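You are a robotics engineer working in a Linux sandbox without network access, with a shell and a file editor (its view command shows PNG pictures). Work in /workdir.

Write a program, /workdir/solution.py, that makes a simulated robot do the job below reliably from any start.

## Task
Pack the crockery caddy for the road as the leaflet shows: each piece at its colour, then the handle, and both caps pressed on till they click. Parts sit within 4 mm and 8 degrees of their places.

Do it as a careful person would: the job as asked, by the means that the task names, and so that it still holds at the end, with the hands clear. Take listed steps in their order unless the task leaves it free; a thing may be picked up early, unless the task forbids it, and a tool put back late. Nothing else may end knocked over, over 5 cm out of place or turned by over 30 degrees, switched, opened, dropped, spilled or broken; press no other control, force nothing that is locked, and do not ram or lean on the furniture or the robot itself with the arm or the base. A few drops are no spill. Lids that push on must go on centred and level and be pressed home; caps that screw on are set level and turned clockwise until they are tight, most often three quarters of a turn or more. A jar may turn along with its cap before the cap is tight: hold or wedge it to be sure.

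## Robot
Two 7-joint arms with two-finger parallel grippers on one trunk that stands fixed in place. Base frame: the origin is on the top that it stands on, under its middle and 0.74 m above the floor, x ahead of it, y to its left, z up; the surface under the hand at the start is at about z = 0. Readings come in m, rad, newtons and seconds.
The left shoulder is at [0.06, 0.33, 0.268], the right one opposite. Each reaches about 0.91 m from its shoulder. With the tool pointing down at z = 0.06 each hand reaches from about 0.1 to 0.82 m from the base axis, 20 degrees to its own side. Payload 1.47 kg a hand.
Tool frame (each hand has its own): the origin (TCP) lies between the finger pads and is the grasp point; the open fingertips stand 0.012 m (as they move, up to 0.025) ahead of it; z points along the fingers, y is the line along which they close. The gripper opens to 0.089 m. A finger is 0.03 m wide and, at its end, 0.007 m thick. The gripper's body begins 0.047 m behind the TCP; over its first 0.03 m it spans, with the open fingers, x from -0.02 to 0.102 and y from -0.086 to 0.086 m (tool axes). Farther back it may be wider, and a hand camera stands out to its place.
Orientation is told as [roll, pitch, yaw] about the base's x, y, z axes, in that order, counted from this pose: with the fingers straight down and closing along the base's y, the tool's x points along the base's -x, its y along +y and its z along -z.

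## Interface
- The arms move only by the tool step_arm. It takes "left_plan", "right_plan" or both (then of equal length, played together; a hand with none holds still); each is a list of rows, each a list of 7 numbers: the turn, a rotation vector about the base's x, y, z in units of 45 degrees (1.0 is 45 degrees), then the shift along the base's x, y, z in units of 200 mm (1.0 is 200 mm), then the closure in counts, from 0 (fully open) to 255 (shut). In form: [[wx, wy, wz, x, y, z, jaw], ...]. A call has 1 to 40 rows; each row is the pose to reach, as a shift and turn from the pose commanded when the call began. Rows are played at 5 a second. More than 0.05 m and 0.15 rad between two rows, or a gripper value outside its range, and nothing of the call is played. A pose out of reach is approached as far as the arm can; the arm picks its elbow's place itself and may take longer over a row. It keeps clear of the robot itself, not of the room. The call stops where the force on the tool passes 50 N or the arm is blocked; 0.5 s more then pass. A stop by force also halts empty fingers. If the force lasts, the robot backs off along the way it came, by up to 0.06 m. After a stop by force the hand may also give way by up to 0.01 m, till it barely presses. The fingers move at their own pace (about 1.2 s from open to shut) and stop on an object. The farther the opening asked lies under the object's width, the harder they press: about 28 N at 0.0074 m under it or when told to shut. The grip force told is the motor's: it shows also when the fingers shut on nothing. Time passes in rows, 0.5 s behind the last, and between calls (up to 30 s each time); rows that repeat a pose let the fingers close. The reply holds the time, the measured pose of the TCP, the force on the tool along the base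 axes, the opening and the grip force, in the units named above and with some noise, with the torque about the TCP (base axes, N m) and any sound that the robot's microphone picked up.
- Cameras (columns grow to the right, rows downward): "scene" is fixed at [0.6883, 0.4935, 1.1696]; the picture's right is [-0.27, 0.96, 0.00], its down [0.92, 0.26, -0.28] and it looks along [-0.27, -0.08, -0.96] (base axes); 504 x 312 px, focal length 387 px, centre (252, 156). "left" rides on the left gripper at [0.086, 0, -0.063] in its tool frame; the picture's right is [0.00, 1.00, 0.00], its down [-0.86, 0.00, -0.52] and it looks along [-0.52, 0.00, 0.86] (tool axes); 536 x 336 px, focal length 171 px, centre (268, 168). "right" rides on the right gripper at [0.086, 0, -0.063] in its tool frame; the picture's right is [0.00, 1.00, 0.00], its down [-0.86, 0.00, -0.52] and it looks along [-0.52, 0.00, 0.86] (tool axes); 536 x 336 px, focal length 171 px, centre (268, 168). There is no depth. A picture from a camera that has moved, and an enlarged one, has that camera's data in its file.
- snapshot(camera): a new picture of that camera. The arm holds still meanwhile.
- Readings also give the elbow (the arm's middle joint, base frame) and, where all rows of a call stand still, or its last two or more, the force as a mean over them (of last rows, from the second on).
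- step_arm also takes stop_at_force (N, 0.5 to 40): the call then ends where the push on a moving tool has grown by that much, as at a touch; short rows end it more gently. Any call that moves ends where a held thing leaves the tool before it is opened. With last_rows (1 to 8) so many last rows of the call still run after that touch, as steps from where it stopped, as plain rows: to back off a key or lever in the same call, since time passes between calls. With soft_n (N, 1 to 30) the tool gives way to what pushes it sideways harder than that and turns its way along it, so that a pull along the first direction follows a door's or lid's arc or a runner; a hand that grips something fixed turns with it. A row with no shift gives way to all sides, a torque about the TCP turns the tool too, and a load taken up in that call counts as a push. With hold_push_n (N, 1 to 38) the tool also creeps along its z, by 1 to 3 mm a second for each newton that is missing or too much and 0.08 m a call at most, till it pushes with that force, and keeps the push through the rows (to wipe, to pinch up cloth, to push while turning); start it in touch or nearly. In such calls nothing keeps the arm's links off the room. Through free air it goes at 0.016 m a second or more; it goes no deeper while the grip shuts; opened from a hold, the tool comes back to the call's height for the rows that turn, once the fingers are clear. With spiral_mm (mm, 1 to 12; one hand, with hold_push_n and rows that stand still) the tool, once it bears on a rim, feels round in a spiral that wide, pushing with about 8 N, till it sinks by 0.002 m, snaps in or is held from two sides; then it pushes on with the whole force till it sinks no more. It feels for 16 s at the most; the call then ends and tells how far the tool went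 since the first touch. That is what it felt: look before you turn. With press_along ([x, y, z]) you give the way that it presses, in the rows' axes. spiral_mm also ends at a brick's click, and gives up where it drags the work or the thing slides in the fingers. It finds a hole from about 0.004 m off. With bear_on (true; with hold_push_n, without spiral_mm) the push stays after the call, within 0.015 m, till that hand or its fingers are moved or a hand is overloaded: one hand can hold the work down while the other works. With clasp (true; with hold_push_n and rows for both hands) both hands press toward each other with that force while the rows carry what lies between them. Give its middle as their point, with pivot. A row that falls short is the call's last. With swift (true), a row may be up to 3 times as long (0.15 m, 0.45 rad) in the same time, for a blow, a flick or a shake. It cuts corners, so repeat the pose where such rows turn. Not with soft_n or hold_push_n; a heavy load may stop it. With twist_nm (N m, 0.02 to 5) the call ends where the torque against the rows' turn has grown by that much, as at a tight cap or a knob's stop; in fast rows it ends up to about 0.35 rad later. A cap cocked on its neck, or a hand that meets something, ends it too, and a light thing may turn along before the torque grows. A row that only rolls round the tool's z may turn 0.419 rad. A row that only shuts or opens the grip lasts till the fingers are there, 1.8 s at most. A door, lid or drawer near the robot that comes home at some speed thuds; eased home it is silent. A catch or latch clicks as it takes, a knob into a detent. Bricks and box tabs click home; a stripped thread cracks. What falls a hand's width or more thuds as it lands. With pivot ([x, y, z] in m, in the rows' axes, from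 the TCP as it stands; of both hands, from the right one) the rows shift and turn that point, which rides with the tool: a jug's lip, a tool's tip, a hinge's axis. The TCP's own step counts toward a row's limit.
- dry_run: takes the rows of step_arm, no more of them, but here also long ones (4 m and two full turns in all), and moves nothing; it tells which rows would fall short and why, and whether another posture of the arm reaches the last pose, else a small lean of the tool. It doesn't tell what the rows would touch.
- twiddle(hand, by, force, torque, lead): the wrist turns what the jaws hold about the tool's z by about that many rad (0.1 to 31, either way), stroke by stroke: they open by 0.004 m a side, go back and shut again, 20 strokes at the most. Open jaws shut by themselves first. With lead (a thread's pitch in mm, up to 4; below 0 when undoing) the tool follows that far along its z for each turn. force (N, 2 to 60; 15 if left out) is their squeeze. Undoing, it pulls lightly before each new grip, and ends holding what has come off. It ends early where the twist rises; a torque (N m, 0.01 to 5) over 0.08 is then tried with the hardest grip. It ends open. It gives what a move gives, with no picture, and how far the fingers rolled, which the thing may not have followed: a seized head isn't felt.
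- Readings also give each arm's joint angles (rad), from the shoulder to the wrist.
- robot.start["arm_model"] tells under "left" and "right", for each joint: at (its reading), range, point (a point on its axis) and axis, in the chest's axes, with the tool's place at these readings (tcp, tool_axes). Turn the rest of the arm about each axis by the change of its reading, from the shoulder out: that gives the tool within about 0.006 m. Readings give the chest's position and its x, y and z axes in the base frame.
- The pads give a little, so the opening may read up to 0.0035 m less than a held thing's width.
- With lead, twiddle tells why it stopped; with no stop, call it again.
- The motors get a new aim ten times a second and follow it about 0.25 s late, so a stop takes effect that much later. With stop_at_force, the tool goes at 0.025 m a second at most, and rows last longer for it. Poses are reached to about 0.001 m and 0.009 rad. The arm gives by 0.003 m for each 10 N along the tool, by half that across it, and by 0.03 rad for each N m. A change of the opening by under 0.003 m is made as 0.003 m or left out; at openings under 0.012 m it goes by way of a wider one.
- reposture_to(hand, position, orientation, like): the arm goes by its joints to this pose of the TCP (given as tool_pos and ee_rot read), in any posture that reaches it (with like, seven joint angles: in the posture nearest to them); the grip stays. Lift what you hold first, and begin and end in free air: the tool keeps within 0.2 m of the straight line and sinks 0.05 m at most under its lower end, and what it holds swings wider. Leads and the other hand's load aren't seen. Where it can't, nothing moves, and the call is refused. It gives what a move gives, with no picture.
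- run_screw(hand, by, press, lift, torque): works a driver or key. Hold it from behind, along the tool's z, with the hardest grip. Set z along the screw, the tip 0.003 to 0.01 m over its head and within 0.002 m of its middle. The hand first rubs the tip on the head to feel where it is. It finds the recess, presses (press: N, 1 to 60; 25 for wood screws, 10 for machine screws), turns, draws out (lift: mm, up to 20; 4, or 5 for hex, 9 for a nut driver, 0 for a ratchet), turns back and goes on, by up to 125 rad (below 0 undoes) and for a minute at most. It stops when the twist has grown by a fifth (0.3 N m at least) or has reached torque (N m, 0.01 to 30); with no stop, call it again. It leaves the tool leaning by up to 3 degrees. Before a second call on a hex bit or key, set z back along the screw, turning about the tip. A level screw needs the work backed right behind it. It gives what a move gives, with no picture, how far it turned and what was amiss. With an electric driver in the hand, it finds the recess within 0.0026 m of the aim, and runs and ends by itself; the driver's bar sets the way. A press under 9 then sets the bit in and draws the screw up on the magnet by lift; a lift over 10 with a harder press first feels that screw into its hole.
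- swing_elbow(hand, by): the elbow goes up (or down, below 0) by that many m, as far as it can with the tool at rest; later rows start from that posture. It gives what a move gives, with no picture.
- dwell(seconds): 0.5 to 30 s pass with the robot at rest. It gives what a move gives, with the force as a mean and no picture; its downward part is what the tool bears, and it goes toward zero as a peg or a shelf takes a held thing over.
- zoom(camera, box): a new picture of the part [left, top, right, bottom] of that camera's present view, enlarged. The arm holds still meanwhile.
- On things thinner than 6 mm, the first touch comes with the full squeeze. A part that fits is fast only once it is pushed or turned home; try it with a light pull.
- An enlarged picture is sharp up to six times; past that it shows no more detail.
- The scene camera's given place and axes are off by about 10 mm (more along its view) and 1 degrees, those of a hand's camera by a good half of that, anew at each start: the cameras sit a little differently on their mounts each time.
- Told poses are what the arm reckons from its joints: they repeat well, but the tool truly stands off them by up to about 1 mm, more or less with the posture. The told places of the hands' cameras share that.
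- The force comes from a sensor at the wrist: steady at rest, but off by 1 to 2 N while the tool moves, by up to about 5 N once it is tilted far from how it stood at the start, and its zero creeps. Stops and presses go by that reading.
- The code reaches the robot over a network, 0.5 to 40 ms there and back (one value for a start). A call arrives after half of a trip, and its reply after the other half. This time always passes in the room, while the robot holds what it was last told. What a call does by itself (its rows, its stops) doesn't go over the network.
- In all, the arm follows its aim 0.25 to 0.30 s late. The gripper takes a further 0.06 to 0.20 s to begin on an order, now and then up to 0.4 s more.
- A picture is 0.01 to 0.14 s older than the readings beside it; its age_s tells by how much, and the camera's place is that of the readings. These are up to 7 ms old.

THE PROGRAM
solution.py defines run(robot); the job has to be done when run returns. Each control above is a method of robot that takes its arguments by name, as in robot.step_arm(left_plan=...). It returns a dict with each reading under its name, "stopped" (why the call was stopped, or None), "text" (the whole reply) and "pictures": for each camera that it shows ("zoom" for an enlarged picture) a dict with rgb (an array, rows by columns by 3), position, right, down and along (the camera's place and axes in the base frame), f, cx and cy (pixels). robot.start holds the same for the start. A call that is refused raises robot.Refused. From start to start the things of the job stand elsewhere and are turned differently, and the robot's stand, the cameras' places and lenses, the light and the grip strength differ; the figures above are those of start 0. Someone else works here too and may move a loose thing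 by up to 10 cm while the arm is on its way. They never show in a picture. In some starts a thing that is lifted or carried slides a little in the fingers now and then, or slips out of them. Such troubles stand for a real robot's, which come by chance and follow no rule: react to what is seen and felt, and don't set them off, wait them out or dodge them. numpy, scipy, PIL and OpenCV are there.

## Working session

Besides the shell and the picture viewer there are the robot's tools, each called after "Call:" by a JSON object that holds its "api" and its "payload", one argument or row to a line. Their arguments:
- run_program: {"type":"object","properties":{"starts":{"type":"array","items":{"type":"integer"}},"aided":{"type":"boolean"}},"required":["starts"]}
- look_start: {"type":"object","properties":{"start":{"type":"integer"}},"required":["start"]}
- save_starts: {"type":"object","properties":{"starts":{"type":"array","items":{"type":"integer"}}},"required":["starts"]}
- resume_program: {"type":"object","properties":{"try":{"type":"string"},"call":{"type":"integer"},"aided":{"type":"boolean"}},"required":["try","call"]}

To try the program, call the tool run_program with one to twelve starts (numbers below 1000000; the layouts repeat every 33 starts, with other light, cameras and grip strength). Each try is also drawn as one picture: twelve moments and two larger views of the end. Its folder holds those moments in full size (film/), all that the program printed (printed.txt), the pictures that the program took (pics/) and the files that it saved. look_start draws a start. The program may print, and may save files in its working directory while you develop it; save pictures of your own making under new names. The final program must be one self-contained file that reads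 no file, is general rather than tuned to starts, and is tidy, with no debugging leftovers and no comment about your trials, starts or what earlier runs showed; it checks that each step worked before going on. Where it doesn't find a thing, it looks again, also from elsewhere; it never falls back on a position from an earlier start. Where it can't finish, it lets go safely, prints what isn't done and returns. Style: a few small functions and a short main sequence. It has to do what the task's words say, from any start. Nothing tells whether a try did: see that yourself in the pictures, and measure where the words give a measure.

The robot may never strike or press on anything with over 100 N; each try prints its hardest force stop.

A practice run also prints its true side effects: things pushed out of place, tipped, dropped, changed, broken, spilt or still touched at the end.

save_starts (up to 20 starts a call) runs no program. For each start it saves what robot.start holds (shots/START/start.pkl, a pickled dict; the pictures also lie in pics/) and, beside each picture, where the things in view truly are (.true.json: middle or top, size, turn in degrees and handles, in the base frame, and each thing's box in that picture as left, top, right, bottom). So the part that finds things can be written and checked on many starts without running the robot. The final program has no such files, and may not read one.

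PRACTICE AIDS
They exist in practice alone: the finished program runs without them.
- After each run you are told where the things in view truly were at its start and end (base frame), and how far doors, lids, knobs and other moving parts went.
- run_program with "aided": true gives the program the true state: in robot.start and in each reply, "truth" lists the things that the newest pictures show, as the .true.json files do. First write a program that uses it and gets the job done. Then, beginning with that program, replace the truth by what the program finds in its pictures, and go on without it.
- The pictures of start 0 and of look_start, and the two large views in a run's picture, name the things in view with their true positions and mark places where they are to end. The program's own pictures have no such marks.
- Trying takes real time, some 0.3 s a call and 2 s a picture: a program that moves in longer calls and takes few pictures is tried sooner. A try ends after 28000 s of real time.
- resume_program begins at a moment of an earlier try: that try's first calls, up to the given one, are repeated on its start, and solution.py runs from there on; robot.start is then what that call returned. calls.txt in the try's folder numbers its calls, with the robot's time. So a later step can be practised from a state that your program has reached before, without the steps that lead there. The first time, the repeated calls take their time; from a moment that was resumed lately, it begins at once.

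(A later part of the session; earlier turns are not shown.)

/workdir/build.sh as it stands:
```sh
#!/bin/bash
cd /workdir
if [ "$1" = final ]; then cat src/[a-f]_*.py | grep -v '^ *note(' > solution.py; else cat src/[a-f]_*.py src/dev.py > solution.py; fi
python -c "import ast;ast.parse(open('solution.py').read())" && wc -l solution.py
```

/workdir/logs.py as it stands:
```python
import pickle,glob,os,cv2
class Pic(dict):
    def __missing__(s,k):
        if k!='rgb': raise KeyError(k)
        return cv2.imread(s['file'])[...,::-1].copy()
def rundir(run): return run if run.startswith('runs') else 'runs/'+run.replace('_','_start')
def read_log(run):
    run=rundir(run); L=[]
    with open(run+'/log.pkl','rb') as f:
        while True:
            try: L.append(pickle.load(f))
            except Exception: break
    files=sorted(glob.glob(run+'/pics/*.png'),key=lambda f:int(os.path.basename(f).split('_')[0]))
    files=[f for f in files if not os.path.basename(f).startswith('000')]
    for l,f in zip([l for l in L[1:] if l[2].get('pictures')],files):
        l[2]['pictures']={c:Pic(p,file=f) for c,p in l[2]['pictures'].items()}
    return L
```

Call:
{"api": "resume_program", "payload": {
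  "try": "013_start15",
  "call": 326,
  "aided": true
}}

```text
start 15: the program ran to its end; ended at 694 s after 201 calls; force stops 0; side effects: none; picture: runs/015_start15/film.png
truly, at the start (base frame, m): red picnic plate middle [0.216, 0.013, 0.089], turned 113.0 degrees; red picnic cup middle [0.513, 0.641, 0.043], turned -68.0 degrees; red egg cup middle [0.384, -0.194, 0.019], turned 40.0 degrees; red picnic spoon middle [0.186, 0.523, 0.073], turned 167.0 degrees; yellow picnic plate middle [0.244, -0.053, 0.089], turned 113.0 degrees; yellow picnic cup middle [0.46, 0.794, 0.043], turned 157.0 degrees; yellow egg cup middle [0.496, 0.043, 0.019], turned 170.0 degrees; yellow picnic spoon middle [0.365, 0.622, 0.073], turned -140.0 degrees; green picnic plate middle [0.202, 0.046, 0.089], turned 113.0 degrees; green picnic cup middle [0.197, 0.695, 0.043], turned 64.0 degrees; green egg cup middle [0.466, -0.135, 0.019], turned 89.0 degrees; green picnic spoon middle [0.317, 0.576, 0.073], turned -48.0 degrees; blue picnic plate middle [0.23, -0.02, 0.089], turned 113.0 degrees; blue picnic cup middle [0.321, 0.749, 0.043], turned -102.0 degrees; blue egg cup middle [0.49, -0.047, 0.019], turned -154.0 degrees; blue picnic spoon middle [0.363, 0.51, 0.073], turned 95.0 degrees
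truly, at the end (base frame, m): red picnic plate middle [0.269, 0.244, 0.092], turned 172.0 degrees; red picnic cup middle [0.219, 0.174, 0.051], turned -86.0 degrees; red egg cup middle [0.384, -0.194, 0.019], turned 40.0 degrees; red picnic spoon middle [0.186, 0.523, 0.073], turned 167.0 degrees; yellow picnic plate middle [0.268, 0.28, 0.092], turned 171.0 degrees; yellow picnic cup middle [0.292, 0.175, 0.051], turned 88.0 degrees; yellow egg cup middle [0.496, 0.043, 0.019], turned 170.0 degrees; yellow picnic spoon middle [0.365, 0.622, 0.073], turned -140.0 degrees; green picnic plate middle [0.269, 0.316, 0.092], turned 175.0 degrees; green picnic cup middle [0.294, 0.426, 0.051], turned 62.0 degrees; green egg cup middle [0.466, -0.135, 0.019], turned 89.0 degrees; green picnic spoon middle [0.317, 0.576, 0.073], turned -48.0 degrees; blue picnic plate middle [0.269, 0.352, 0.092], turned 173.0 degrees; blue picnic cup middle [0.218, 0.424, 0.051], turned -78.0 degrees; blue egg cup middle [0.49, -0.047, 0.019], turned -154.0 degrees; blue picnic spoon middle [0.363, 0.51, 0.073], turned 95.0 degrees
[[-0.132  0.99   0.052]
 [ 0.431  0.836  0.026]] False
['red plate', 'yellow plate', 'green plate', 'blue plate', 'red cup', 'blue cup', 'yellow cup', 'green cup']
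real s 325 cpu s 62 MB 283
```

Call:
{"api": "resume_program", "payload": {
  "try": "013_start16",
  "call": 338,
  "aided": true
}}

```text
start 16: the program ran to its end; ended at 649 s after 167 calls; force stops 0; side effects: none; picture: runs/016_start16/film.png
truly, at the start (base frame, m): red picnic plate middle [0.268, -0.036, 0.089], turned 66.0 degrees; red picnic cup middle [0.413, 0.807, 0.043], turned 107.0 degrees; red egg cup middle [0.305, 0.099, 0.019], turned 177.0 degrees; red picnic spoon middle [0.358, 0.735, 0.073], turned -131.0 degrees; yellow picnic plate middle [0.239, -0.102, 0.089], turned 66.0 degrees; yellow picnic cup middle [0.202, 0.585, 0.043], turned 162.0 degrees; yellow egg cup middle [0.419, -0.181, 0.019], turned -18.0 degrees; yellow picnic spoon middle [0.236, 0.827, 0.073], turned 135.0 degrees; green picnic plate middle [0.283, -0.003, 0.089], turned 66.0 degrees; green picnic cup middle [0.224, 0.706, 0.043], turned -106.0 degrees; green egg cup middle [0.435, -0.071, 0.019], turned -135.0 degrees; green picnic spoon middle [0.547, 0.454, 0.073], turned 12.0 degrees; blue picnic plate middle [0.254, -0.069, 0.089], turned 66.0 degrees; blue picnic cup middle [0.511, 0.562, 0.043], turned -131.0 degrees; blue egg cup middle [0.413, 0.057, 0.019], turned 178.0 degrees; blue picnic spoon middle [0.523, 0.661, 0.073], turned -105.0 degrees
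truly, at the end (base frame, m): red picnic plate middle [0.268, 0.244, 0.092], turned 171.0 degrees; red picnic cup middle [0.22, 0.174, 0.051], turned 39.0 degrees; red egg cup middle [0.305, 0.099, 0.019], turned 177.0 degrees; red picnic spoon middle [0.358, 0.735, 0.073], turned -131.0 degrees; yellow picnic plate middle [0.268, 0.28, 0.092], turned 170.0 degrees; yellow picnic cup middle [0.294, 0.174, 0.051], turned 137.0 degrees; yellow egg cup middle [0.419, -0.181, 0.019], turned -18.0 degrees; yellow picnic spoon middle [0.236, 0.827, 0.073], turned 135.0 degrees; green picnic plate middle [0.267, 0.316, 0.092], turned 172.0 degrees; green picnic cup middle [0.292, 0.425, 0.051], turned -60.0 degrees; green egg cup middle [0.435, -0.071, 0.019], turned -135.0 degrees; green picnic spoon middle [0.547, 0.454, 0.073], turned 12.0 degrees; blue picnic plate middle [0.269, 0.352, 0.092], turned 174.0 degrees; blue picnic cup middle [0.219, 0.425, 0.051], turned 157.0 degrees; blue egg cup middle [0.413, 0.057, 0.019], turned 178.0 degrees; blue picnic spoon middle [0.523, 0.661, 0.073], turned -105.0 degrees
[[-0.634 -0.771  0.052]
 [ 0.282  0.585  0.026]] False
['red plate', 'yellow plate', 'green plate', 'blue plate', 'red cup', 'blue cup', 'yellow cup', 'green cup']
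real s 685 cpu s 92 MB 283
```

```bash
cd /workdir && grep -v "there\|seated" runs/015_start15/notes.txt | cut -c1-150; grep -v "there\|seated" runs/016_start16/notes.txt | cut -c1-150; export OMP_NUM_THREADS=1; (timeout 500 python t3.py 4 > t3a.txt 2>&1 &); time timeout 500 python t3.py 5; cat t3a.txt
```

```text
  84   search yellow cup [0.431 0.836 0.026] 0.496
  84 green cup 6.117 left tilt -29.221
  97   width 58.900 60.000 [-0.2 0.0 1.3]
  99   bias [0.0 -0.1 1.1] [0.041 -0.064 -0.000] 0.609
 108   hold [0.352 -0.484 -0.152] 0.000 [0.636 0.476] [0.650 0.550] 
 108   hold [0.292 -0.198 -0.259] 0.522 [0.636 0.476] [0.670 0.564] 
 108   caddy [-0.374 -0.271 0.084] 0.873
 111   down [0.159 0.609 -0.001] [-0.5 0.0 1.5]
 114 ASIDE yellow cup [0.260 0.617] 4.505
 114 yellow cup 1.304 left tilt 2.918
 126   width 59.200 60.000 [0.200 0.600 0.200]
 128   bias [0.118 -0.681 -0.904] [0.038 0.004 0.000] 0.777
 138   hold [0.106 -0.111 0.102] 0.000 [0.649 0.740] [0.653 0.772] 
 138   hold [0.1 0.1 1.3] 0.753 [0.649 0.740] [0.694 0.798] 
 141   down [0.590 0.561 -0.001] [-0.100 0.300 0.400]
 144 yellow cup 4.505 left tilt 38.335
 158   width 59.200 60.000 [0.200 0.200 0.100]
 160   bias [1.2 -0.1 -1.6] [1.2 0.0 0.0] 0.733
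 168   doubt caddy 0.076 0.085 [-53.9 121.8 -0.0]
 171   hold [0.334 -0.546 -0.422] 0.000 [0.523 0.482] [0.622 0.580] 
 171   hold [1.3 -1.6 -0.5] 1.784 [0.523 0.482] [0.698 0.603] TAKEN
 171   caddy [0.300 -0.233 0.405] 0.896
 174   down [-0.1 -0.0 1.1] [-0.1 0.2 3.5]
  84   search green cup [0.282 0.585 0.026] 0.434
  84 ASIDE green cup [0.500 -0.043] 5.106
  84 green cup 6.429 left tilt -2.919
  97   width 58.400 60.000 [-0.100 0.800 -0.100]
  99   bias [0.0 -1.1 -0.7] [0.362 -0.282 0.122] 0.640
 109   hold [-0.797 -0.890 -0.646] 0.000 [0.332 0.307] [0.370 0.605] 
 109   hold [-0.7 -1.6 2.2] 2.163 [0.332 0.307] [0.468 0.651] TAKEN
 112   down [0.862 -0.036 0.249] [-0.7 0.4 3.3]
 115 green cup 5.106 left tilt 38.335
 126   width 59.200 60.000 [0.0 1.8 1.6]
 128   bias [-0.6 0.1 -1.7] [-0.569 -0.002 -0.004] 0.745
 135   doubt caddy 0.083 0.087 [-87.1 -127.5 -0.0]
 138   hold [-0.322 0.179 0.447] 0.000 [0.584 0.591] [0.698 0.637] 
 138   hold [-0.533 -0.259 0.502] 0.672 [0.584 0.591] [0.670 0.659] 
 138   caddy [-0.327 0.898 0.017] 0.911
 141   down [0.139 -0.135 0.307] [0.600 0.800 -0.700]
ASIDE red spoon [0.22 0.56] 1.5093
5 159 blue cup 4.0l; salt pot 5.3l; handle 3.0l; press 5.1r(-105, -10); left cap 8.9l; press 8.3l(-165, -10) 
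ASIDE green spoon [ 0.5  -0.08] 3.2418
4 137 blue cup 3.4l; salt pot 5.8l; handle 1.7l; press 5.0l(176, -10); left cap 10.3l; press 12.4l(-154, -19) 
real	2m35.181s
user	2m32.694s
sys	0m1.311s
```

```bash
cd /workdir && ./build.sh
```

```text
1413 solution.py
```

Call:
{"api": "run_program", "payload": {
  "starts": [15,16,18,19,1,2,6,3],
  "aided": true
}}

```text
start 15: the program ran to its end; ended at 1326 s after 950 calls; force stops 0; side effects: none; picture: runs/017_start15/film.png
truly, at the start (base frame, m): red picnic plate middle [0.216, 0.013, 0.089], turned 113.0 degrees; red picnic cup middle [0.513, 0.641, 0.043], turned -68.0 degrees; red egg cup middle [0.384, -0.194, 0.019], turned 40.0 degrees; red picnic spoon middle [0.186, 0.523, 0.073], turned 167.0 degrees; yellow picnic plate middle [0.244, -0.053, 0.089], turned 113.0 degrees; yellow picnic cup middle [0.46, 0.794, 0.043], turned 157.0 degrees; yellow egg cup middle [0.496, 0.043, 0.019], turned 170.0 degrees; yellow picnic spoon middle [0.365, 0.622, 0.073], turned -140.0 degrees; green picnic plate middle [0.202, 0.046, 0.089], turned 113.0 degrees; green picnic cup middle [0.197, 0.695, 0.043], turned 64.0 degrees; green egg cup middle [0.466, -0.135, 0.019], turned 89.0 degrees; green picnic spoon middle [0.317, 0.576, 0.073], turned -48.0 degrees; blue picnic plate middle [0.23, -0.02, 0.089], turned 113.0 degrees; blue picnic cup middle [0.321, 0.749, 0.043], turned -102.0 degrees; blue egg cup middle [0.49, -0.047, 0.019], turned -154.0 degrees; blue picnic spoon middle [0.363, 0.51, 0.073], turned 95.0 degrees
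truly, at the end (base frame, m): red picnic plate middle [0.269, 0.244, 0.092], turned 175.0 degrees; red picnic cup middle [0.219, 0.174, 0.051], turned -154.0 degrees; red egg cup middle [0.424, 0.175, 0.027], turned 162.0 degrees; red picnic spoon middle [0.378, 0.246, 0.081], turned 90.0 degrees; yellow picnic plate middle [0.267, 0.279, 0.092], turned 164.0 degrees; yellow picnic cup middle [0.294, 0.175, 0.051], turned 174.0 degrees; yellow egg cup middle [0.365, 0.175, 0.027], turned 66.0 degrees; yellow picnic spoon middle [0.378, 0.282, 0.081], turned 90.0 degrees; green picnic plate middle [0.27, 0.316, 0.092], turned 175.0 degrees; green picnic cup middle [0.293, 0.425, 0.051], turned 56.0 degrees; green egg cup middle [0.366, 0.425, 0.027], turned -147.0 degrees; green picnic spoon middle [0.378, 0.318, 0.081], turned 90.0 degrees; blue picnic plate middle [0.269, 0.352, 0.092], turned 171.0 degrees; blue picnic cup middle [0.219, 0.425, 0.051], turned -100.0 degrees; blue egg cup middle [0.424, 0.426, 0.027], turned -10.0 degrees; blue picnic spoon middle [0.379, 0.355, 0.081], turned 90.0 degrees
yellow plate: it does not sit right
not done: nothing
real s 1977 cpu s 244 MB 361

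start 16: the program ran to its end; ended at 1437 s after 1071 calls; force stops 0; side effects: none; picture: runs/017_start16/film.png
truly, at the start (base frame, m): red picnic plate middle [0.268, -0.036, 0.089], turned 66.0 degrees; red picnic cup middle [0.413, 0.807, 0.043], turned 107.0 degrees; red egg cup middle [0.305, 0.099, 0.019], turned 177.0 degrees; red picnic spoon middle [0.358, 0.735, 0.073], turned -131.0 degrees; yellow picnic plate middle [0.239, -0.102, 0.089], turned 66.0 degrees; yellow picnic cup middle [0.202, 0.585, 0.043], turned 162.0 degrees; yellow egg cup middle [0.419, -0.181, 0.019], turned -18.0 degrees; yellow picnic spoon middle [0.236, 0.827, 0.073], turned 135.0 degrees; green picnic plate middle [0.283, -0.003, 0.089], turned 66.0 degrees; green picnic cup middle [0.224, 0.706, 0.043], turned -106.0 degrees; green egg cup middle [0.435, -0.071, 0.019], turned -135.0 degrees; green picnic spoon middle [0.547, 0.454, 0.073], turned 12.0 degrees; blue picnic plate middle [0.254, -0.069, 0.089], turned 66.0 degrees; blue picnic cup middle [0.511, 0.562, 0.043], turned -131.0 degrees; blue egg cup middle [0.413, 0.057, 0.019], turned 178.0 degrees; blue picnic spoon middle [0.523, 0.661, 0.073], turned -105.0 degrees
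truly, at the end (base frame, m): red picnic plate middle [0.268, 0.244, 0.092], turned 174.0 degrees; red picnic cup middle [0.219, 0.174, 0.051], turned 30.0 degrees; red egg cup middle [0.424, 0.175, 0.027], turned -120.0 degrees; red picnic spoon middle [0.378, 0.245, 0.081], turned 91.0 degrees; yellow picnic plate middle [0.269, 0.279, 0.092], turned 168.0 degrees; yellow picnic cup middle [0.294, 0.174, 0.051], turned 145.0 degrees; yellow egg cup middle [0.365, 0.175, 0.027], turned -50.0 degrees; yellow picnic spoon middle [0.378, 0.282, 0.081], turned 91.0 degrees; green picnic plate middle [0.269, 0.315, 0.092], turned 161.0 degrees; green picnic cup middle [0.293, 0.425, 0.051], turned -24.0 degrees; green egg cup middle [0.366, 0.426, 0.027], turned -122.0 degrees; green picnic spoon middle [0.378, 0.319, 0.081], turned 90.0 degrees; blue picnic plate middle [0.268, 0.352, 0.092], turned 171.0 degrees; blue picnic cup middle [0.219, 0.426, 0.051], turned 160.0 degrees; blue egg cup middle [0.423, 0.425, 0.027], turned -87.0 degrees; blue picnic spoon middle [0.378, 0.354, 0.081], turned 91.0 degrees
yellow plate: it does not sit right
green plate: it does not sit right
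green plate: it does not sit right
green plate: it does not sit right
not done: nothing
real s 2118 cpu s 237 MB 362

start 18: the program ran to its end; ended at 1258 s after 905 calls; force stops 0; side effects: none; picture: runs/017_start18/film.png
truly, at the start (base frame, m): red picnic plate middle [0.275, -0.001, 0.089], turned 104.0 degrees; red picnic cup middle [0.267, 0.67, 0.043], turned -62.0 degrees; red egg cup middle [0.433, 0.055, 0.019], turned 103.0 degrees; red picnic spoon middle [0.337, 0.784, 0.073], turned 104.0 degrees; yellow picnic plate middle [0.292, -0.07, 0.089], turned 104.0 degrees; yellow picnic cup middle [0.476, 0.816, 0.043], turned -80.0 degrees; yellow egg cup middle [0.446, -0.075, 0.019], turned -167.0 degrees; yellow picnic spoon middle [0.284, 0.75, 0.073], turned 129.0 degrees; green picnic plate middle [0.267, 0.034, 0.089], turned 104.0 degrees; green picnic cup middle [0.242, 0.544, 0.043], turned 97.0 degrees; green egg cup middle [0.381, -0.169, 0.019], turned 156.0 degrees; green picnic spoon middle [0.474, 0.752, 0.073], turned -80.0 degrees; blue picnic plate middle [0.284, -0.035, 0.089], turned 104.0 degrees; blue picnic cup middle [0.213, 0.81, 0.043], turned -117.0 degrees; blue egg cup middle [0.471, -0.168, 0.019], turned 33.0 degrees; blue picnic spoon middle [0.481, 0.476, 0.073], turned -25.0 degrees
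truly, at the end (base frame, m): red picnic plate middle [0.268, 0.244, 0.092], turned 171.0 degrees; red picnic cup middle [0.219, 0.175, 0.051], turned -100.0 degrees; red egg cup middle [0.423, 0.175, 0.027], turned 78.0 degrees; red picnic spoon middle [0.379, 0.247, 0.081], turned 90.0 degrees; yellow picnic plate middle [0.267, 0.28, 0.092], turned 175.0 degrees; yellow picnic cup middle [0.294, 0.175, 0.051], turned 106.0 degrees; yellow egg cup middle [0.365, 0.175, 0.027], turned 150.0 degrees; yellow picnic spoon middle [0.379, 0.282, 0.081], turned 90.0 degrees; green picnic plate middle [0.268, 0.316, 0.092], turned 171.0 degrees; green picnic cup middle [0.293, 0.426, 0.051], turned 77.0 degrees; green egg cup middle [0.366, 0.426, 0.027], turned 0.0 degrees; green picnic spoon middle [0.379, 0.318, 0.081], turned 90.0 degrees; blue picnic plate middle [0.268, 0.352, 0.092], turned 173.0 degrees; blue picnic cup middle [0.219, 0.426, 0.051], turned -101.0 degrees; blue egg cup middle [0.422, 0.426, 0.027], turned -7.0 degrees; blue picnic spoon middle [0.379, 0.354, 0.081], turned 90.0 degrees
not done: nothing
real s 1874 cpu s 221 MB 363

start 19: the program ran to its end; ended at 1369 s after 1081 calls; force stops 0; side effects: none; picture: runs/017_start19/film.png
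truly, at the start (base frame, m): red picnic plate middle [0.205, -0.008, 0.089], turned 120.0 degrees; red picnic cup middle [0.451, 0.79, 0.043], turned 92.0 degrees; red egg cup middle [0.392, 0.011, 0.019], turned 81.0 degrees; red picnic spoon middle [0.206, 0.623, 0.073], turned 114.0 degrees; yellow picnic plate middle [0.24, -0.071, 0.089], turned 120.0 degrees; yellow picnic cup middle [0.335, 0.574, 0.043], turned 98.0 degrees; yellow egg cup middle [0.35, -0.181, 0.019], turned 71.0 degrees; yellow picnic spoon middle [0.385, 0.729, 0.073], turned -5.0 degrees; green picnic plate middle [0.187, 0.023, 0.089], turned 120.0 degrees; green picnic cup middle [0.256, 0.536, 0.043], turned 91.0 degrees; green egg cup middle [0.492, -0.148, 0.019], turned 84.0 degrees; green picnic spoon middle [0.157, 0.526, 0.073], turned -168.0 degrees; blue picnic plate middle [0.222, -0.04, 0.089], turned 120.0 degrees; blue picnic cup middle [0.211, 0.806, 0.043], turned -39.0 degrees; blue egg cup middle [0.418, -0.091, 0.019], turned 11.0 degrees; blue picnic spoon middle [0.454, 0.656, 0.077], turned 146.0 degrees
truly, at the end (base frame, m): red picnic plate middle [0.267, 0.243, 0.092], turned 162.0 degrees; red picnic cup middle [0.451, 0.79, 0.043], turned 92.0 degrees; red egg cup middle [0.392, 0.011, 0.019], turned 81.0 degrees; red picnic spoon middle [0.206, 0.623, 0.073], turned 114.0 degrees; yellow picnic plate middle [0.267, 0.279, 0.092], turned 167.0 degrees; yellow picnic cup middle [0.335, 0.574, 0.043], turned 98.0 degrees; yellow egg cup middle [0.35, -0.181, 0.019], turned 71.0 degrees; yellow picnic spoon middle [0.385, 0.729, 0.073], turned -5.0 degrees; green picnic plate middle [0.265, 0.314, 0.092], turned 171.0 degrees; green picnic cup middle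 [0.256, 0.536, 0.043], turned 91.0 degrees; green egg cup middle [0.492, -0.148, 0.019], turned 84.0 degrees; green picnic spoon middle [0.157, 0.526, 0.073], turned -168.0 degrees; blue picnic plate middle [0.269, 0.35, 0.092], turned 153.0 degrees; blue picnic cup middle [0.211, 0.806, 0.043], turned -39.0 degrees; blue egg cup middle [0.418, -0.091, 0.019], turned 11.0 degrees; blue picnic spoon middle [0.454, 0.656, 0.077], turned 146.0 degrees
blue plate: it slipped out of the fingers
red plate: it does not sit right
green plate: it does not sit right
blue plate: it does not sit right
green plate: it slipped out of the fingers
green plate: it does not go into its place
green plate: it does not go into its place
green plate: it does not go into its place
a step could not be finished
not done: green plate, blue plate, red cup, blue cup, yellow cup, green cup, red egg cup, yellow egg cup, green egg cup, blue egg cup, red spoon, yellow spoon, green spoon, blue spoon, salt pot, handle, right cap, left cap
real s 2178 cpu s 108 MB 362

start 1: the program ran to its end; ended at 1235 s after 887 calls; force stops 0; side effects: none; picture: runs/017_start1/film.png
truly, at the start (base frame, m): red picnic plate middle [0.251, 0.033, 0.089], turned 100.0 degrees; red picnic cup middle [0.511, 0.67, 0.043], turned -115.0 degrees; red egg cup middle [0.435, 0.087, 0.019], turned 92.0 degrees; red picnic spoon middle [0.508, 0.603, 0.073], turned -83.0 degrees; yellow picnic plate middle [0.264, -0.038, 0.089], turned 100.0 degrees; yellow picnic cup middle [0.326, 0.544, 0.043], turned 108.0 degrees; yellow egg cup middle [0.445, -0.084, 0.019], turned -7.0 degrees; yellow picnic spoon middle [0.196, 0.512, 0.073], turned 169.0 degrees; green picnic plate middle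 [0.245, 0.069, 0.089], turned 100.0 degrees; green picnic cup middle [0.29, 0.695, 0.043], turned -13.0 degrees; green egg cup middle [0.394, -0.188, 0.019], turned 40.0 degrees; green picnic spoon middle [0.252, 0.607, 0.073], turned 36.0 degrees; blue picnic plate middle [0.258, -0.002, 0.089], turned 100.0 degrees; blue picnic cup middle [0.411, 0.8, 0.043], turned -107.0 degrees; blue egg cup middle [0.402, -0.005, 0.019], turned -87.0 degrees; blue picnic spoon middle [0.38, 0.638, 0.073], turned 92.0 degrees
truly, at the end (base frame, m): red picnic plate middle [0.269, 0.243, 0.092], turned 166.0 degrees; red picnic cup middle [0.22, 0.174, 0.051], turned 43.0 degrees; red egg cup middle [0.424, 0.176, 0.027], turned 165.0 degrees; red picnic spoon middle [0.379, 0.247, 0.081], turned 90.0 degrees; yellow picnic plate middle [0.268, 0.279, 0.092], turned 167.0 degrees; yellow picnic cup middle [0.294, 0.174, 0.051], turned 120.0 degrees; yellow egg cup middle [0.366, 0.175, 0.027], turned 9.0 degrees; yellow picnic spoon middle [0.378, 0.282, 0.081], turned 90.0 degrees; green picnic plate middle [0.268, 0.316, 0.092], turned 171.0 degrees; green picnic cup middle [0.293, 0.425, 0.051], turned -57.0 degrees; green egg cup middle [0.365, 0.425, 0.027], turned 32.0 degrees; green picnic spoon middle [0.379, 0.317, 0.081], turned 90.0 degrees; blue picnic plate middle [0.268, 0.352, 0.092], turned 173.0 degrees; blue picnic cup middle [0.22, 0.426, 0.051], turned -6.0 degrees; blue egg cup middle [0.424, 0.425, 0.027], turned -86.0 degrees; blue picnic spoon middle [0.377, 0.354, 0.081], turned 91.0 degrees
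not done: nothing
real s 1856 cpu s 232 MB 362

start 2: the program ran to its end; ended at 1343 s after 975 calls; force stops 0; side effects: none; picture: runs/017_start2/film.png
truly, at the start (base frame, m): red picnic plate middle [0.226, 0.003, 0.089], turned 96.0 degrees; red picnic cup middle [0.268, 0.558, 0.043], turned 92.0 degrees; red egg cup middle [0.468, -0.103, 0.019], turned -129.0 degrees; red picnic spoon middle [0.214, 0.732, 0.073], turned -178.0 degrees; yellow picnic plate middle [0.233, -0.068, 0.089], turned 96.0 degrees; yellow picnic cup middle [0.446, 0.768, 0.043], turned 41.0 degrees; yellow egg cup middle [0.441, -0.002, 0.019], turned -68.0 degrees; yellow picnic spoon middle [0.139, 0.468, 0.073], turned -42.0 degrees; green picnic plate middle [0.223, 0.039, 0.089], turned 96.0 degrees; green picnic cup middle [0.521, 0.557, 0.043], turned 43.0 degrees; green egg cup middle [0.39, 0.077, 0.019], turned 103.0 degrees; green picnic spoon middle [0.396, 0.632, 0.073], turned 147.0 degrees; blue picnic plate middle [0.23, -0.033, 0.089], turned 96.0 degrees; blue picnic cup middle [0.353, 0.757, 0.043], turned -172.0 degrees; blue egg cup middle [0.339, -0.198, 0.019], turned -15.0 degrees; blue picnic spoon middle [0.204, 0.854, 0.073], turned -14.0 degrees
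truly, at the end (base frame, m): red picnic plate middle [0.268, 0.244, 0.092], turned 170.0 degrees; red picnic cup middle [0.219, 0.175, 0.051], turned 0.0 degrees; red egg cup middle [0.423, 0.174, 0.027], turned -74.0 degrees; red picnic spoon middle [0.378, 0.246, 0.081], turned 90.0 degrees; yellow picnic plate middle [0.269, 0.28, 0.092], turned 171.0 degrees; yellow picnic cup middle [0.294, 0.175, 0.051], turned 28.0 degrees; yellow egg cup middle [0.365, 0.175, 0.027], turned -51.0 degrees; yellow picnic spoon middle [0.379, 0.282, 0.081], turned 90.0 degrees; green picnic plate middle [0.268, 0.316, 0.092], turned 177.0 degrees; green picnic cup middle [0.293, 0.425, 0.051], turned 96.0 degrees; green egg cup middle [0.365, 0.424, 0.027], turned -179.0 degrees; green picnic spoon middle [0.379, 0.319, 0.081], turned 90.0 degrees; blue picnic plate middle [0.268, 0.352, 0.092], turned 174.0 degrees; blue picnic cup middle [0.22, 0.426, 0.051], turned 128.0 degrees; blue egg cup middle [0.423, 0.425, 0.027], turned 90.0 degrees; blue picnic spoon middle [0.379, 0.354, 0.081], turned 90.0 degrees
red plate: it does not sit right
not done: nothing
real s 1991 cpu s 243 MB 362

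start 6: the program ran to its end; ended at 1322 s after 1131 calls; force stops 0; side effects: none; picture: runs/017_start6/film.png
truly, at the start (base frame, m): red picnic plate middle [0.282, 0.009, 0.089], turned 77.0 degrees; red picnic cup middle [0.183, 0.619, 0.043], turned -4.0 degrees; red egg cup middle [0.507, 0.009, 0.019], turned -52.0 degrees; red picnic spoon middle [0.333, 0.728, 0.073], turned 156.0 degrees; yellow picnic plate middle [0.267, -0.061, 0.089], turned 77.0 degrees; yellow picnic cup middle [0.335, 0.542, 0.043], turned -159.0 degrees; yellow egg cup middle [0.394, -0.209, 0.019], turned -153.0 degrees; yellow picnic spoon middle [0.528, 0.534, 0.073], turned -63.0 degrees; green picnic plate middle [0.29, 0.045, 0.089], turned 77.0 degrees; green picnic cup middle [0.275, 0.655, 0.043], turned 118.0 degrees; green egg cup middle [0.436, -0.142, 0.019], turned -8.0 degrees; green picnic spoon middle [0.252, 0.521, 0.073], turned -86.0 degrees; blue picnic plate middle [0.274, -0.026, 0.089], turned 77.0 degrees; blue picnic cup middle [0.338, 0.814, 0.043], turned -128.0 degrees; blue egg cup middle [0.431, 0.027, 0.019], turned 85.0 degrees; blue picnic spoon middle [0.2, 0.711, 0.073], turned 132.0 degrees
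truly, at the end (base frame, m): red picnic plate middle [0.268, 0.244, 0.092], turned 172.0 degrees; red picnic cup middle [0.219, 0.175, 0.051], turned 50.0 degrees; red egg cup middle [0.423, 0.175, 0.027], turned -57.0 degrees; red picnic spoon middle [0.378, 0.245, 0.081], turned 90.0 degrees; yellow picnic plate middle [0.269, 0.28, 0.092], turned 173.0 degrees; yellow picnic cup middle [0.294, 0.175, 0.051], turned -151.0 degrees; yellow egg cup middle [0.364, 0.175, 0.027], turned -30.0 degrees; yellow picnic spoon middle [0.377, 0.282, 0.081], turned 90.0 degrees; green picnic plate middle [0.269, 0.316, 0.092], turned 172.0 degrees; green picnic cup middle [0.294, 0.425, 0.051], turned -167.0 degrees; green egg cup middle [0.364, 0.425, 0.027], turned -5.0 degrees; green picnic spoon middle [0.378, 0.318, 0.081], turned 90.0 degrees; blue picnic plate middle [0.269, 0.352, 0.092], turned 175.0 degrees; blue picnic cup middle [0.219, 0.425, 0.051], turned -142.0 degrees; blue egg cup middle [0.423, 0.425, 0.027], turned 105.0 degrees; blue picnic spoon middle [0.379, 0.355, 0.081], turned 90.0 degrees
blue plate: it slipped out of the fingers
salt pot: it slipped out of the fingers
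salt pot: it slipped out of the fingers
a step could not be finished
not done: salt pot, handle, right cap, left cap
real s 1873 cpu s 237 MB 361

start 3: the program ran to its end; ended at 1253 s after 891 calls; force stops 0; side effects: none; picture: runs/017_start3/film.png
truly, at the start (base frame, m): red picnic plate middle [0.273, 0.038, 0.089], turned 99.0 degrees; red picnic cup middle [0.22, 0.809, 0.043], turned 1.0 degrees; red egg cup middle [0.509, -0.129, 0.019], turned 152.0 degrees; red picnic spoon middle [0.518, 0.469, 0.073], turned 109.0 degrees; yellow picnic plate middle [0.284, -0.033, 0.089], turned 99.0 degrees; yellow picnic cup middle [0.336, 0.59, 0.043], turned 51.0 degrees; yellow egg cup middle [0.472, 0.022, 0.019], turned 112.0 degrees; yellow picnic spoon middle [0.543, 0.661, 0.073], turned -143.0 degrees; green picnic plate middle [0.268, 0.074, 0.089], turned 99.0 degrees; green picnic cup middle [0.393, 0.789, 0.043], turned -40.0 degrees; green egg cup middle [0.282, -0.147, 0.019], turned 19.0 degrees; green picnic spoon middle [0.188, 0.558, 0.073], turned 111.0 degrees; blue picnic plate middle [0.279, 0.002, 0.089], turned 99.0 degrees; blue picnic cup middle [0.213, 0.698, 0.043], turned 22.0 degrees; blue egg cup middle [0.475, -0.053, 0.019], turned 148.0 degrees; blue picnic spoon middle [0.327, 0.698, 0.073], turned -49.0 degrees
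truly, at the end (base frame, m): red picnic plate middle [0.268, 0.244, 0.092], turned 174.0 degrees; red picnic cup middle [0.219, 0.174, 0.051], turned -157.0 degrees; red egg cup middle [0.423, 0.175, 0.027], turned 173.0 degrees; red picnic spoon middle [0.379, 0.246, 0.081], turned 91.0 degrees; yellow picnic plate middle [0.269, 0.28, 0.092], turned 171.0 degrees; yellow picnic cup middle [0.293, 0.176, 0.051], turned 88.0 degrees; yellow egg cup middle [0.365, 0.174, 0.027], turned 29.0 degrees; yellow picnic spoon middle [0.377, 0.282, 0.081], turned 90.0 degrees; green picnic plate middle [0.268, 0.316, 0.092], turned 172.0 degrees; green picnic cup middle [0.295, 0.425, 0.051], turned -133.0 degrees; green egg cup middle [0.365, 0.425, 0.027], turned 105.0 degrees; green picnic spoon middle [0.379, 0.318, 0.081], turned 91.0 degrees; blue picnic plate middle [0.268, 0.351, 0.092], turned 167.0 degrees; blue picnic cup middle [0.219, 0.425, 0.051], turned -47.0 degrees; blue egg cup middle [0.423, 0.425, 0.027], turned 135.0 degrees; blue picnic spoon middle [0.378, 0.354, 0.081], turned 90.0 degrees
not done: nothing
real s 1855 cpu s 231 MB 361
```

```bash
cd /workdir; python score.py 017; python slides.py 017; grep -v "  there\|seated\|  hold\|  tap\|  ease\|  caddy" runs/017_start6/notes.txt | sed -n '/salt pot [0-9]/,$p' | cut -c1-150; grep -n "TROUBLE" runs/017_start6/notes.txt
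```

```text
  1 (0.3 -2.8|2.8 l2) (-0.6 -2.8|2.9 l2) (-0.5 -1.8|1.9 l1) (-0.5 -1.8|1.9 l1) others max 1.5 spoon tilt [0, 0, 0, 0]
  2 (-0.3 -2.1|2.1 l1) (0.6 -2.1|2.2 l1) (-0.4 -2.1|2.1 l0) (-0.5 -2.1|2.2 l1) others max 1.2 spoon tilt [0, 0, 0, 0]
  3 (-0.2 -2.0|2.0 l1) (0.8 -2.0|2.1 l1) (-0.3 -2.0|2.0 l1) (-0.3 -3.0|3.0 l2) others max 1.6 spoon tilt [0, 0, 0, 0]
  6 (0.0 -2.0|2.0 l1) (1.0 -2.0|2.3 l1) (1.0 -2.0|2.3 l1) (1.0 -2.0|2.3 l1) others max 1.4 spoon tilt [0, 0, 0, 0]
 15 (0.5 -2.0|2.1 l1) (-1.4 -3.0|3.3 l2) (1.6 -2.0|2.6 l1) (0.6 -2.0|2.1 l1) others max 1.1 spoon tilt [0, 0, 0, 0]
 16 (-0.3 -1.9|1.9 l1) (0.7 -2.9|3.0 l2) (0.8 -2.9|3.0 l3) (-0.2 -1.9|1.9 l1) others max 1.3 spoon tilt [0, 0, 0, 0]
 18 (-0.4 -2.4|2.4 l1) (-1.4 -2.4|2.8 l1) (-0.4 -2.4|2.4 l1) (-0.4 -2.4|2.4 l1) others max 1.5 spoon tilt [0, 0, 0, 0]
 19 (233.4 -23.0|234.5 l2) (197.4 -58.6|205.9 l2) (162.4 -96.2|188.8 l4) (126.4 -127.8|179.8 l4) others max 575.3 spoon tilt [0, 0, 0, 0]
017_start1 yspoon -4 t15 h67
017_start15 yplate -6 t14 h69
017_start16 yplate -3 t22 h6; gplate -7 t12 h68; gplate -6 t3 h224; rspoon -5 t14 h70
017_start19 bplate OUT t3 h199; bplate -4 t14 h70; gplate OUT t2 h30
017_start3 bplate -4 t15 h69; yspoon -3 t14 h68
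017_start6 bplate OUT t2 h30; yspoon -3 t16 h69; ?? OUT t68 h92; ?? OUT t156 h102
Counter({'plate': 42, 'cup': 28, 'egg': 28, 'spoon': 28, 'pot': 1})
 680 salt pot 5.307 left tilt -29.221
 693   width 33.600 34.000 [0.4 0.7 1.2]
 695   bias [-1.5 0.0 -0.4] [-0.005 -0.068 0.000] 0.851
 697 TROUBLE salt pot it slipped out of the fingers
 781   search salt pot [0.169 0.778 0.000] 0.575
 781 salt pot 5.303 left tilt -29.221
 795   width 33.900 34.000 [0.6 1.0 0.6]
 797   bias [-1.5 0.4 -0.1] [0.004 0.388 0.000] 0.830
 799 TROUBLE salt pot it slipped out of the fingers
 882   search salt pot [0.122 -0.245 0.000] 0.194
 966   search salt pot [0.472 -0.363 -0.000] 0.183
1047   search salt pot [0.127 -0.246 -0.000] 0.201
1131   search salt pot [0.471 -0.364 0.000] 0.177
23: 186 TROUBLE blue plate it slipped out of the fingers
151: 697 TROUBLE salt pot it slipped out of the fingers
163: 799 TROUBLE salt pot it slipped out of the fingers
```

```bash
cd /workdir && grep -v "  tap\|  ease" runs/017_start19/notes.txt | grep -v "there [^bg]\|there.*\(cup\|spoon\)" | cut -c1-150 | head -110
```

```text
  85 red plate 2.617 left tilt -19.475
  97   width 3.200 3.000 [0.200 -0.300 0.600]
  99   bias [-0.1 1.2 -0.1] [-0.558 0.979 0.018] 0.755
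 109   caddy [-0.526 0.019 0.206] 0.781
 112   down [0.223 0.436 0.334] [-0.1 0.4 1.0]
 115 yellow plate 1.771 left tilt -19.479
 127   width 3.200 3.000 [0.000 -0.100 0.400]
 129   bias [-0.2 1.2 -0.3] [-0.6 1.0 0.0] 0.672
 139   caddy [0.130 -0.058 0.338] 0.765
 142   down [0.603 0.112 0.551] [-0.400 0.100 0.900]
 145 green plate 1.396 left tilt -19.480
 154   there green plate [-0.458 0.791 -0.057] 0.469
 157   width 3.200 3.000 [0.200 -0.100 0.600]
 159   bias [-0.4 1.7 -0.1] [-0.8 1.4 0.0] 0.510
 169   caddy [0.031 0.272 0.134] 0.813
 172   down [1.0 0.4 1.0] [-0.100 0.100 0.900]
 175 blue plate 2.450 left tilt -19.480
 184   there blue plate [-0.545 0.949 -0.077] 0.600
 187   width 3.200 3.000 [0.300 -0.100 0.500]
 189   bias [-1.0 1.0 0.1] [-0.7 1.2 0.0] 0.670
 191 TROUBLE blue plate it slipped out of the fingers
 276   there blue plate [6.3 -1.5 -0.0] 0.056
 276   search blue plate [0.217 -0.043 0.089] 0.603
 276 blue plate 2.471 left tilt -19.480
 285   there blue plate [-0.520 0.898 -0.061] 0.543
 288   width 3.200 3.000 [0.100 0.000 0.500]
 290   bias [-0.3 1.7 -0.2] [-0.8 1.4 0.0] 0.666
 300   caddy [0.191 0.009 0.249] 0.837
 303   down [1.0 0.1 6.2] [0.000 0.100 0.000]
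 330   seated red plate [0.1 -1.7 -0.3] [2.3 1.4 -0.2] 0.230 0.834
 330 MISPLACED red plate
 330   seated yellow plate [1.5 -1.8 -0.2] [1.2 0.1 0.1] 0.112 0.720
 330   seated green plate [2.8 -2.4 -0.3] [1.2 1.4 0.2] 0.097 0.851
 330 MISPLACED green plate
 330   seated blue plate [3.8 -4.2 -0.6] [3.8 -0.3 0.1] 0.075 0.890
 330 MISPLACED blue plate
 330 red plate 3.643 left tilt -28.359
 342   width 3.200 3.000 [0.000 0.000 0.100]
 344   bias [-0.7 1.5 -0.0] [-0.0 1.5 -0.0] 0.659
 353   caddy [-0.379 0.091 0.047] 0.812
 356   down [-0.284 0.362 -0.189] [0.200 0.600 0.900]
 359 green plate 4.466 left tilt -28.347
 367   there green plate [-0.008 0.496 -0.010] 0.640
 370   width 3.200 3.000 [-0.100 0.100 -0.400]
 372   bias [-0.7 1.2 -0.0] [-0.0 1.2 -0.0] 0.688
 373 TROUBLE green plate it slipped out of the fingers
 376 green plate 4.474 left tilt -28.347
 381   doubt green plate 0.011 0.395 [35.3 -7.6 -2.9]
 381 green plate 4.148 left tilt -19.480
 389   there green plate [-0.0 4.7 0.0] 0.435
 392   width 3.200 3.000 [0.100 -0.100 0.100]
 394   bias [-0.3 1.6 0.1] [-0.0 1.6 0.0] 0.329
 403   caddy [0.025 -0.090 0.124] 0.817
 406   down [1.0 0.2 25.1] [0.700 -0.200 -0.200]
 433   down [6.9 -0.2 20.9] [0.900 -0.300 -0.100]
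 453   caddy [-0.118 0.058 0.223] 0.821
 456   down [0.3 0.6 25.4] [0.700 -0.200 -0.100]
 483   down [5.5 1.0 21.6] [0.700 0.100 -0.500]
 503   caddy [-0.360 -0.091 0.306] 0.816
 506   down [1.0 -0.2 25.5] [0.900 -0.400 0.100]
 533   down [5.8 -0.6 21.2] [0.900 -0.200 0.000]
 553   caddy [0.056 0.215 0.089] 0.827
 556   down [0.8 1.0 25.5] [0.300 -0.400 0.100]
 583   down [5.5 1.1 22.1] [0.500 -0.300 -0.400]
 596 TROUBLE green plate it does not go into its place
 608   down [-0.300 0.000 0.100] [-0.100 -0.800 0.600]
 611 green plate 3.730 left tilt -19.480
 619   there green plate [0.0 -1.9 0.0] 0.366
 622   width 3.200 3.000 [-0.1 1.3 0.0]
 624   bias [0.041 0.180 -0.055] [-0.008 0.178 0.001] 0.304
 633   caddy [-0.572 -0.421 0.322] 0.816
 636   down [0.2 -0.4 27.0] [-0.200 0.100 -0.300]
 663   down [5.2 1.4 22.9] [1.0 -0.1 0.2]
 683   caddy [0.045 0.398 0.230] 0.824
 686   down [0.7 -0.0 26.5] [0.200 0.000 0.100]
 701   down [5.7 -0.2 22.4] [0.700 -0.400 0.700]
 721   caddy [-0.163 -0.394 -0.103] 0.800
 724   down [1.4 -0.6 26.1] [0.400 -0.500 -0.200]
 773   down [6.0 -2.5 21.9] [0.700 -0.200 0.200]
 793   caddy [-0.257 0.269 0.209] 0.815
 796   down [0.4 -0.6 27.0] [0.600 -0.400 -0.100]
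 823   down [6.2 0.5 21.6] [1.7 -0.1 1.4]
 836 TROUBLE green plate it does not go into its place
 848   down [0.1 0.5 -1.3] [0.2 0.2 1.2]
 851 green plate 3.824 left tilt -19.480
 859   there green plate [-0.010 0.072 0.009] 0.353
 862   width 3.600 3.000 [0.000 0.800 0.300]
 864   bias [-0.072 0.892 -0.020] [-0.052 0.893 0.008] 0.274
 873   caddy [-0.262 -0.173 0.264] 0.812
 876   down [0.6 -0.1 29.6] [0.500 -0.500 -0.200]
 903   down [5.5 0.5 25.9] [1.5 -0.3 0.9]
 923   caddy [-0.108 0.238 0.216] 0.805
 926   down [0.9 -0.3 29.3] [0.800 -0.400 0.700]
 953   down [6.6 -0.3 25.1] [0.700 -0.500 0.200]
 973   caddy [-0.383 -0.226 0.497] 0.815
 976   down [0.4 -0.4 30.1] [0.400 -0.200 0.500]
1003   down [5.4 -0.6 26.5] [0.600 -0.400 0.100]
1023   caddy [-0.101 0.001 0.395] 0.803
1026   down [0.9 0.9 28.8] [-0.100 -0.400 -0.400]
1053   down [6.5 0.8 25.1] [0.500 -0.300 -0.100]
1066 TROUBLE green plate it does not go into its place
1078   down [0.9 -0.4 2.2] [-0.100 0.200 -0.600]
```

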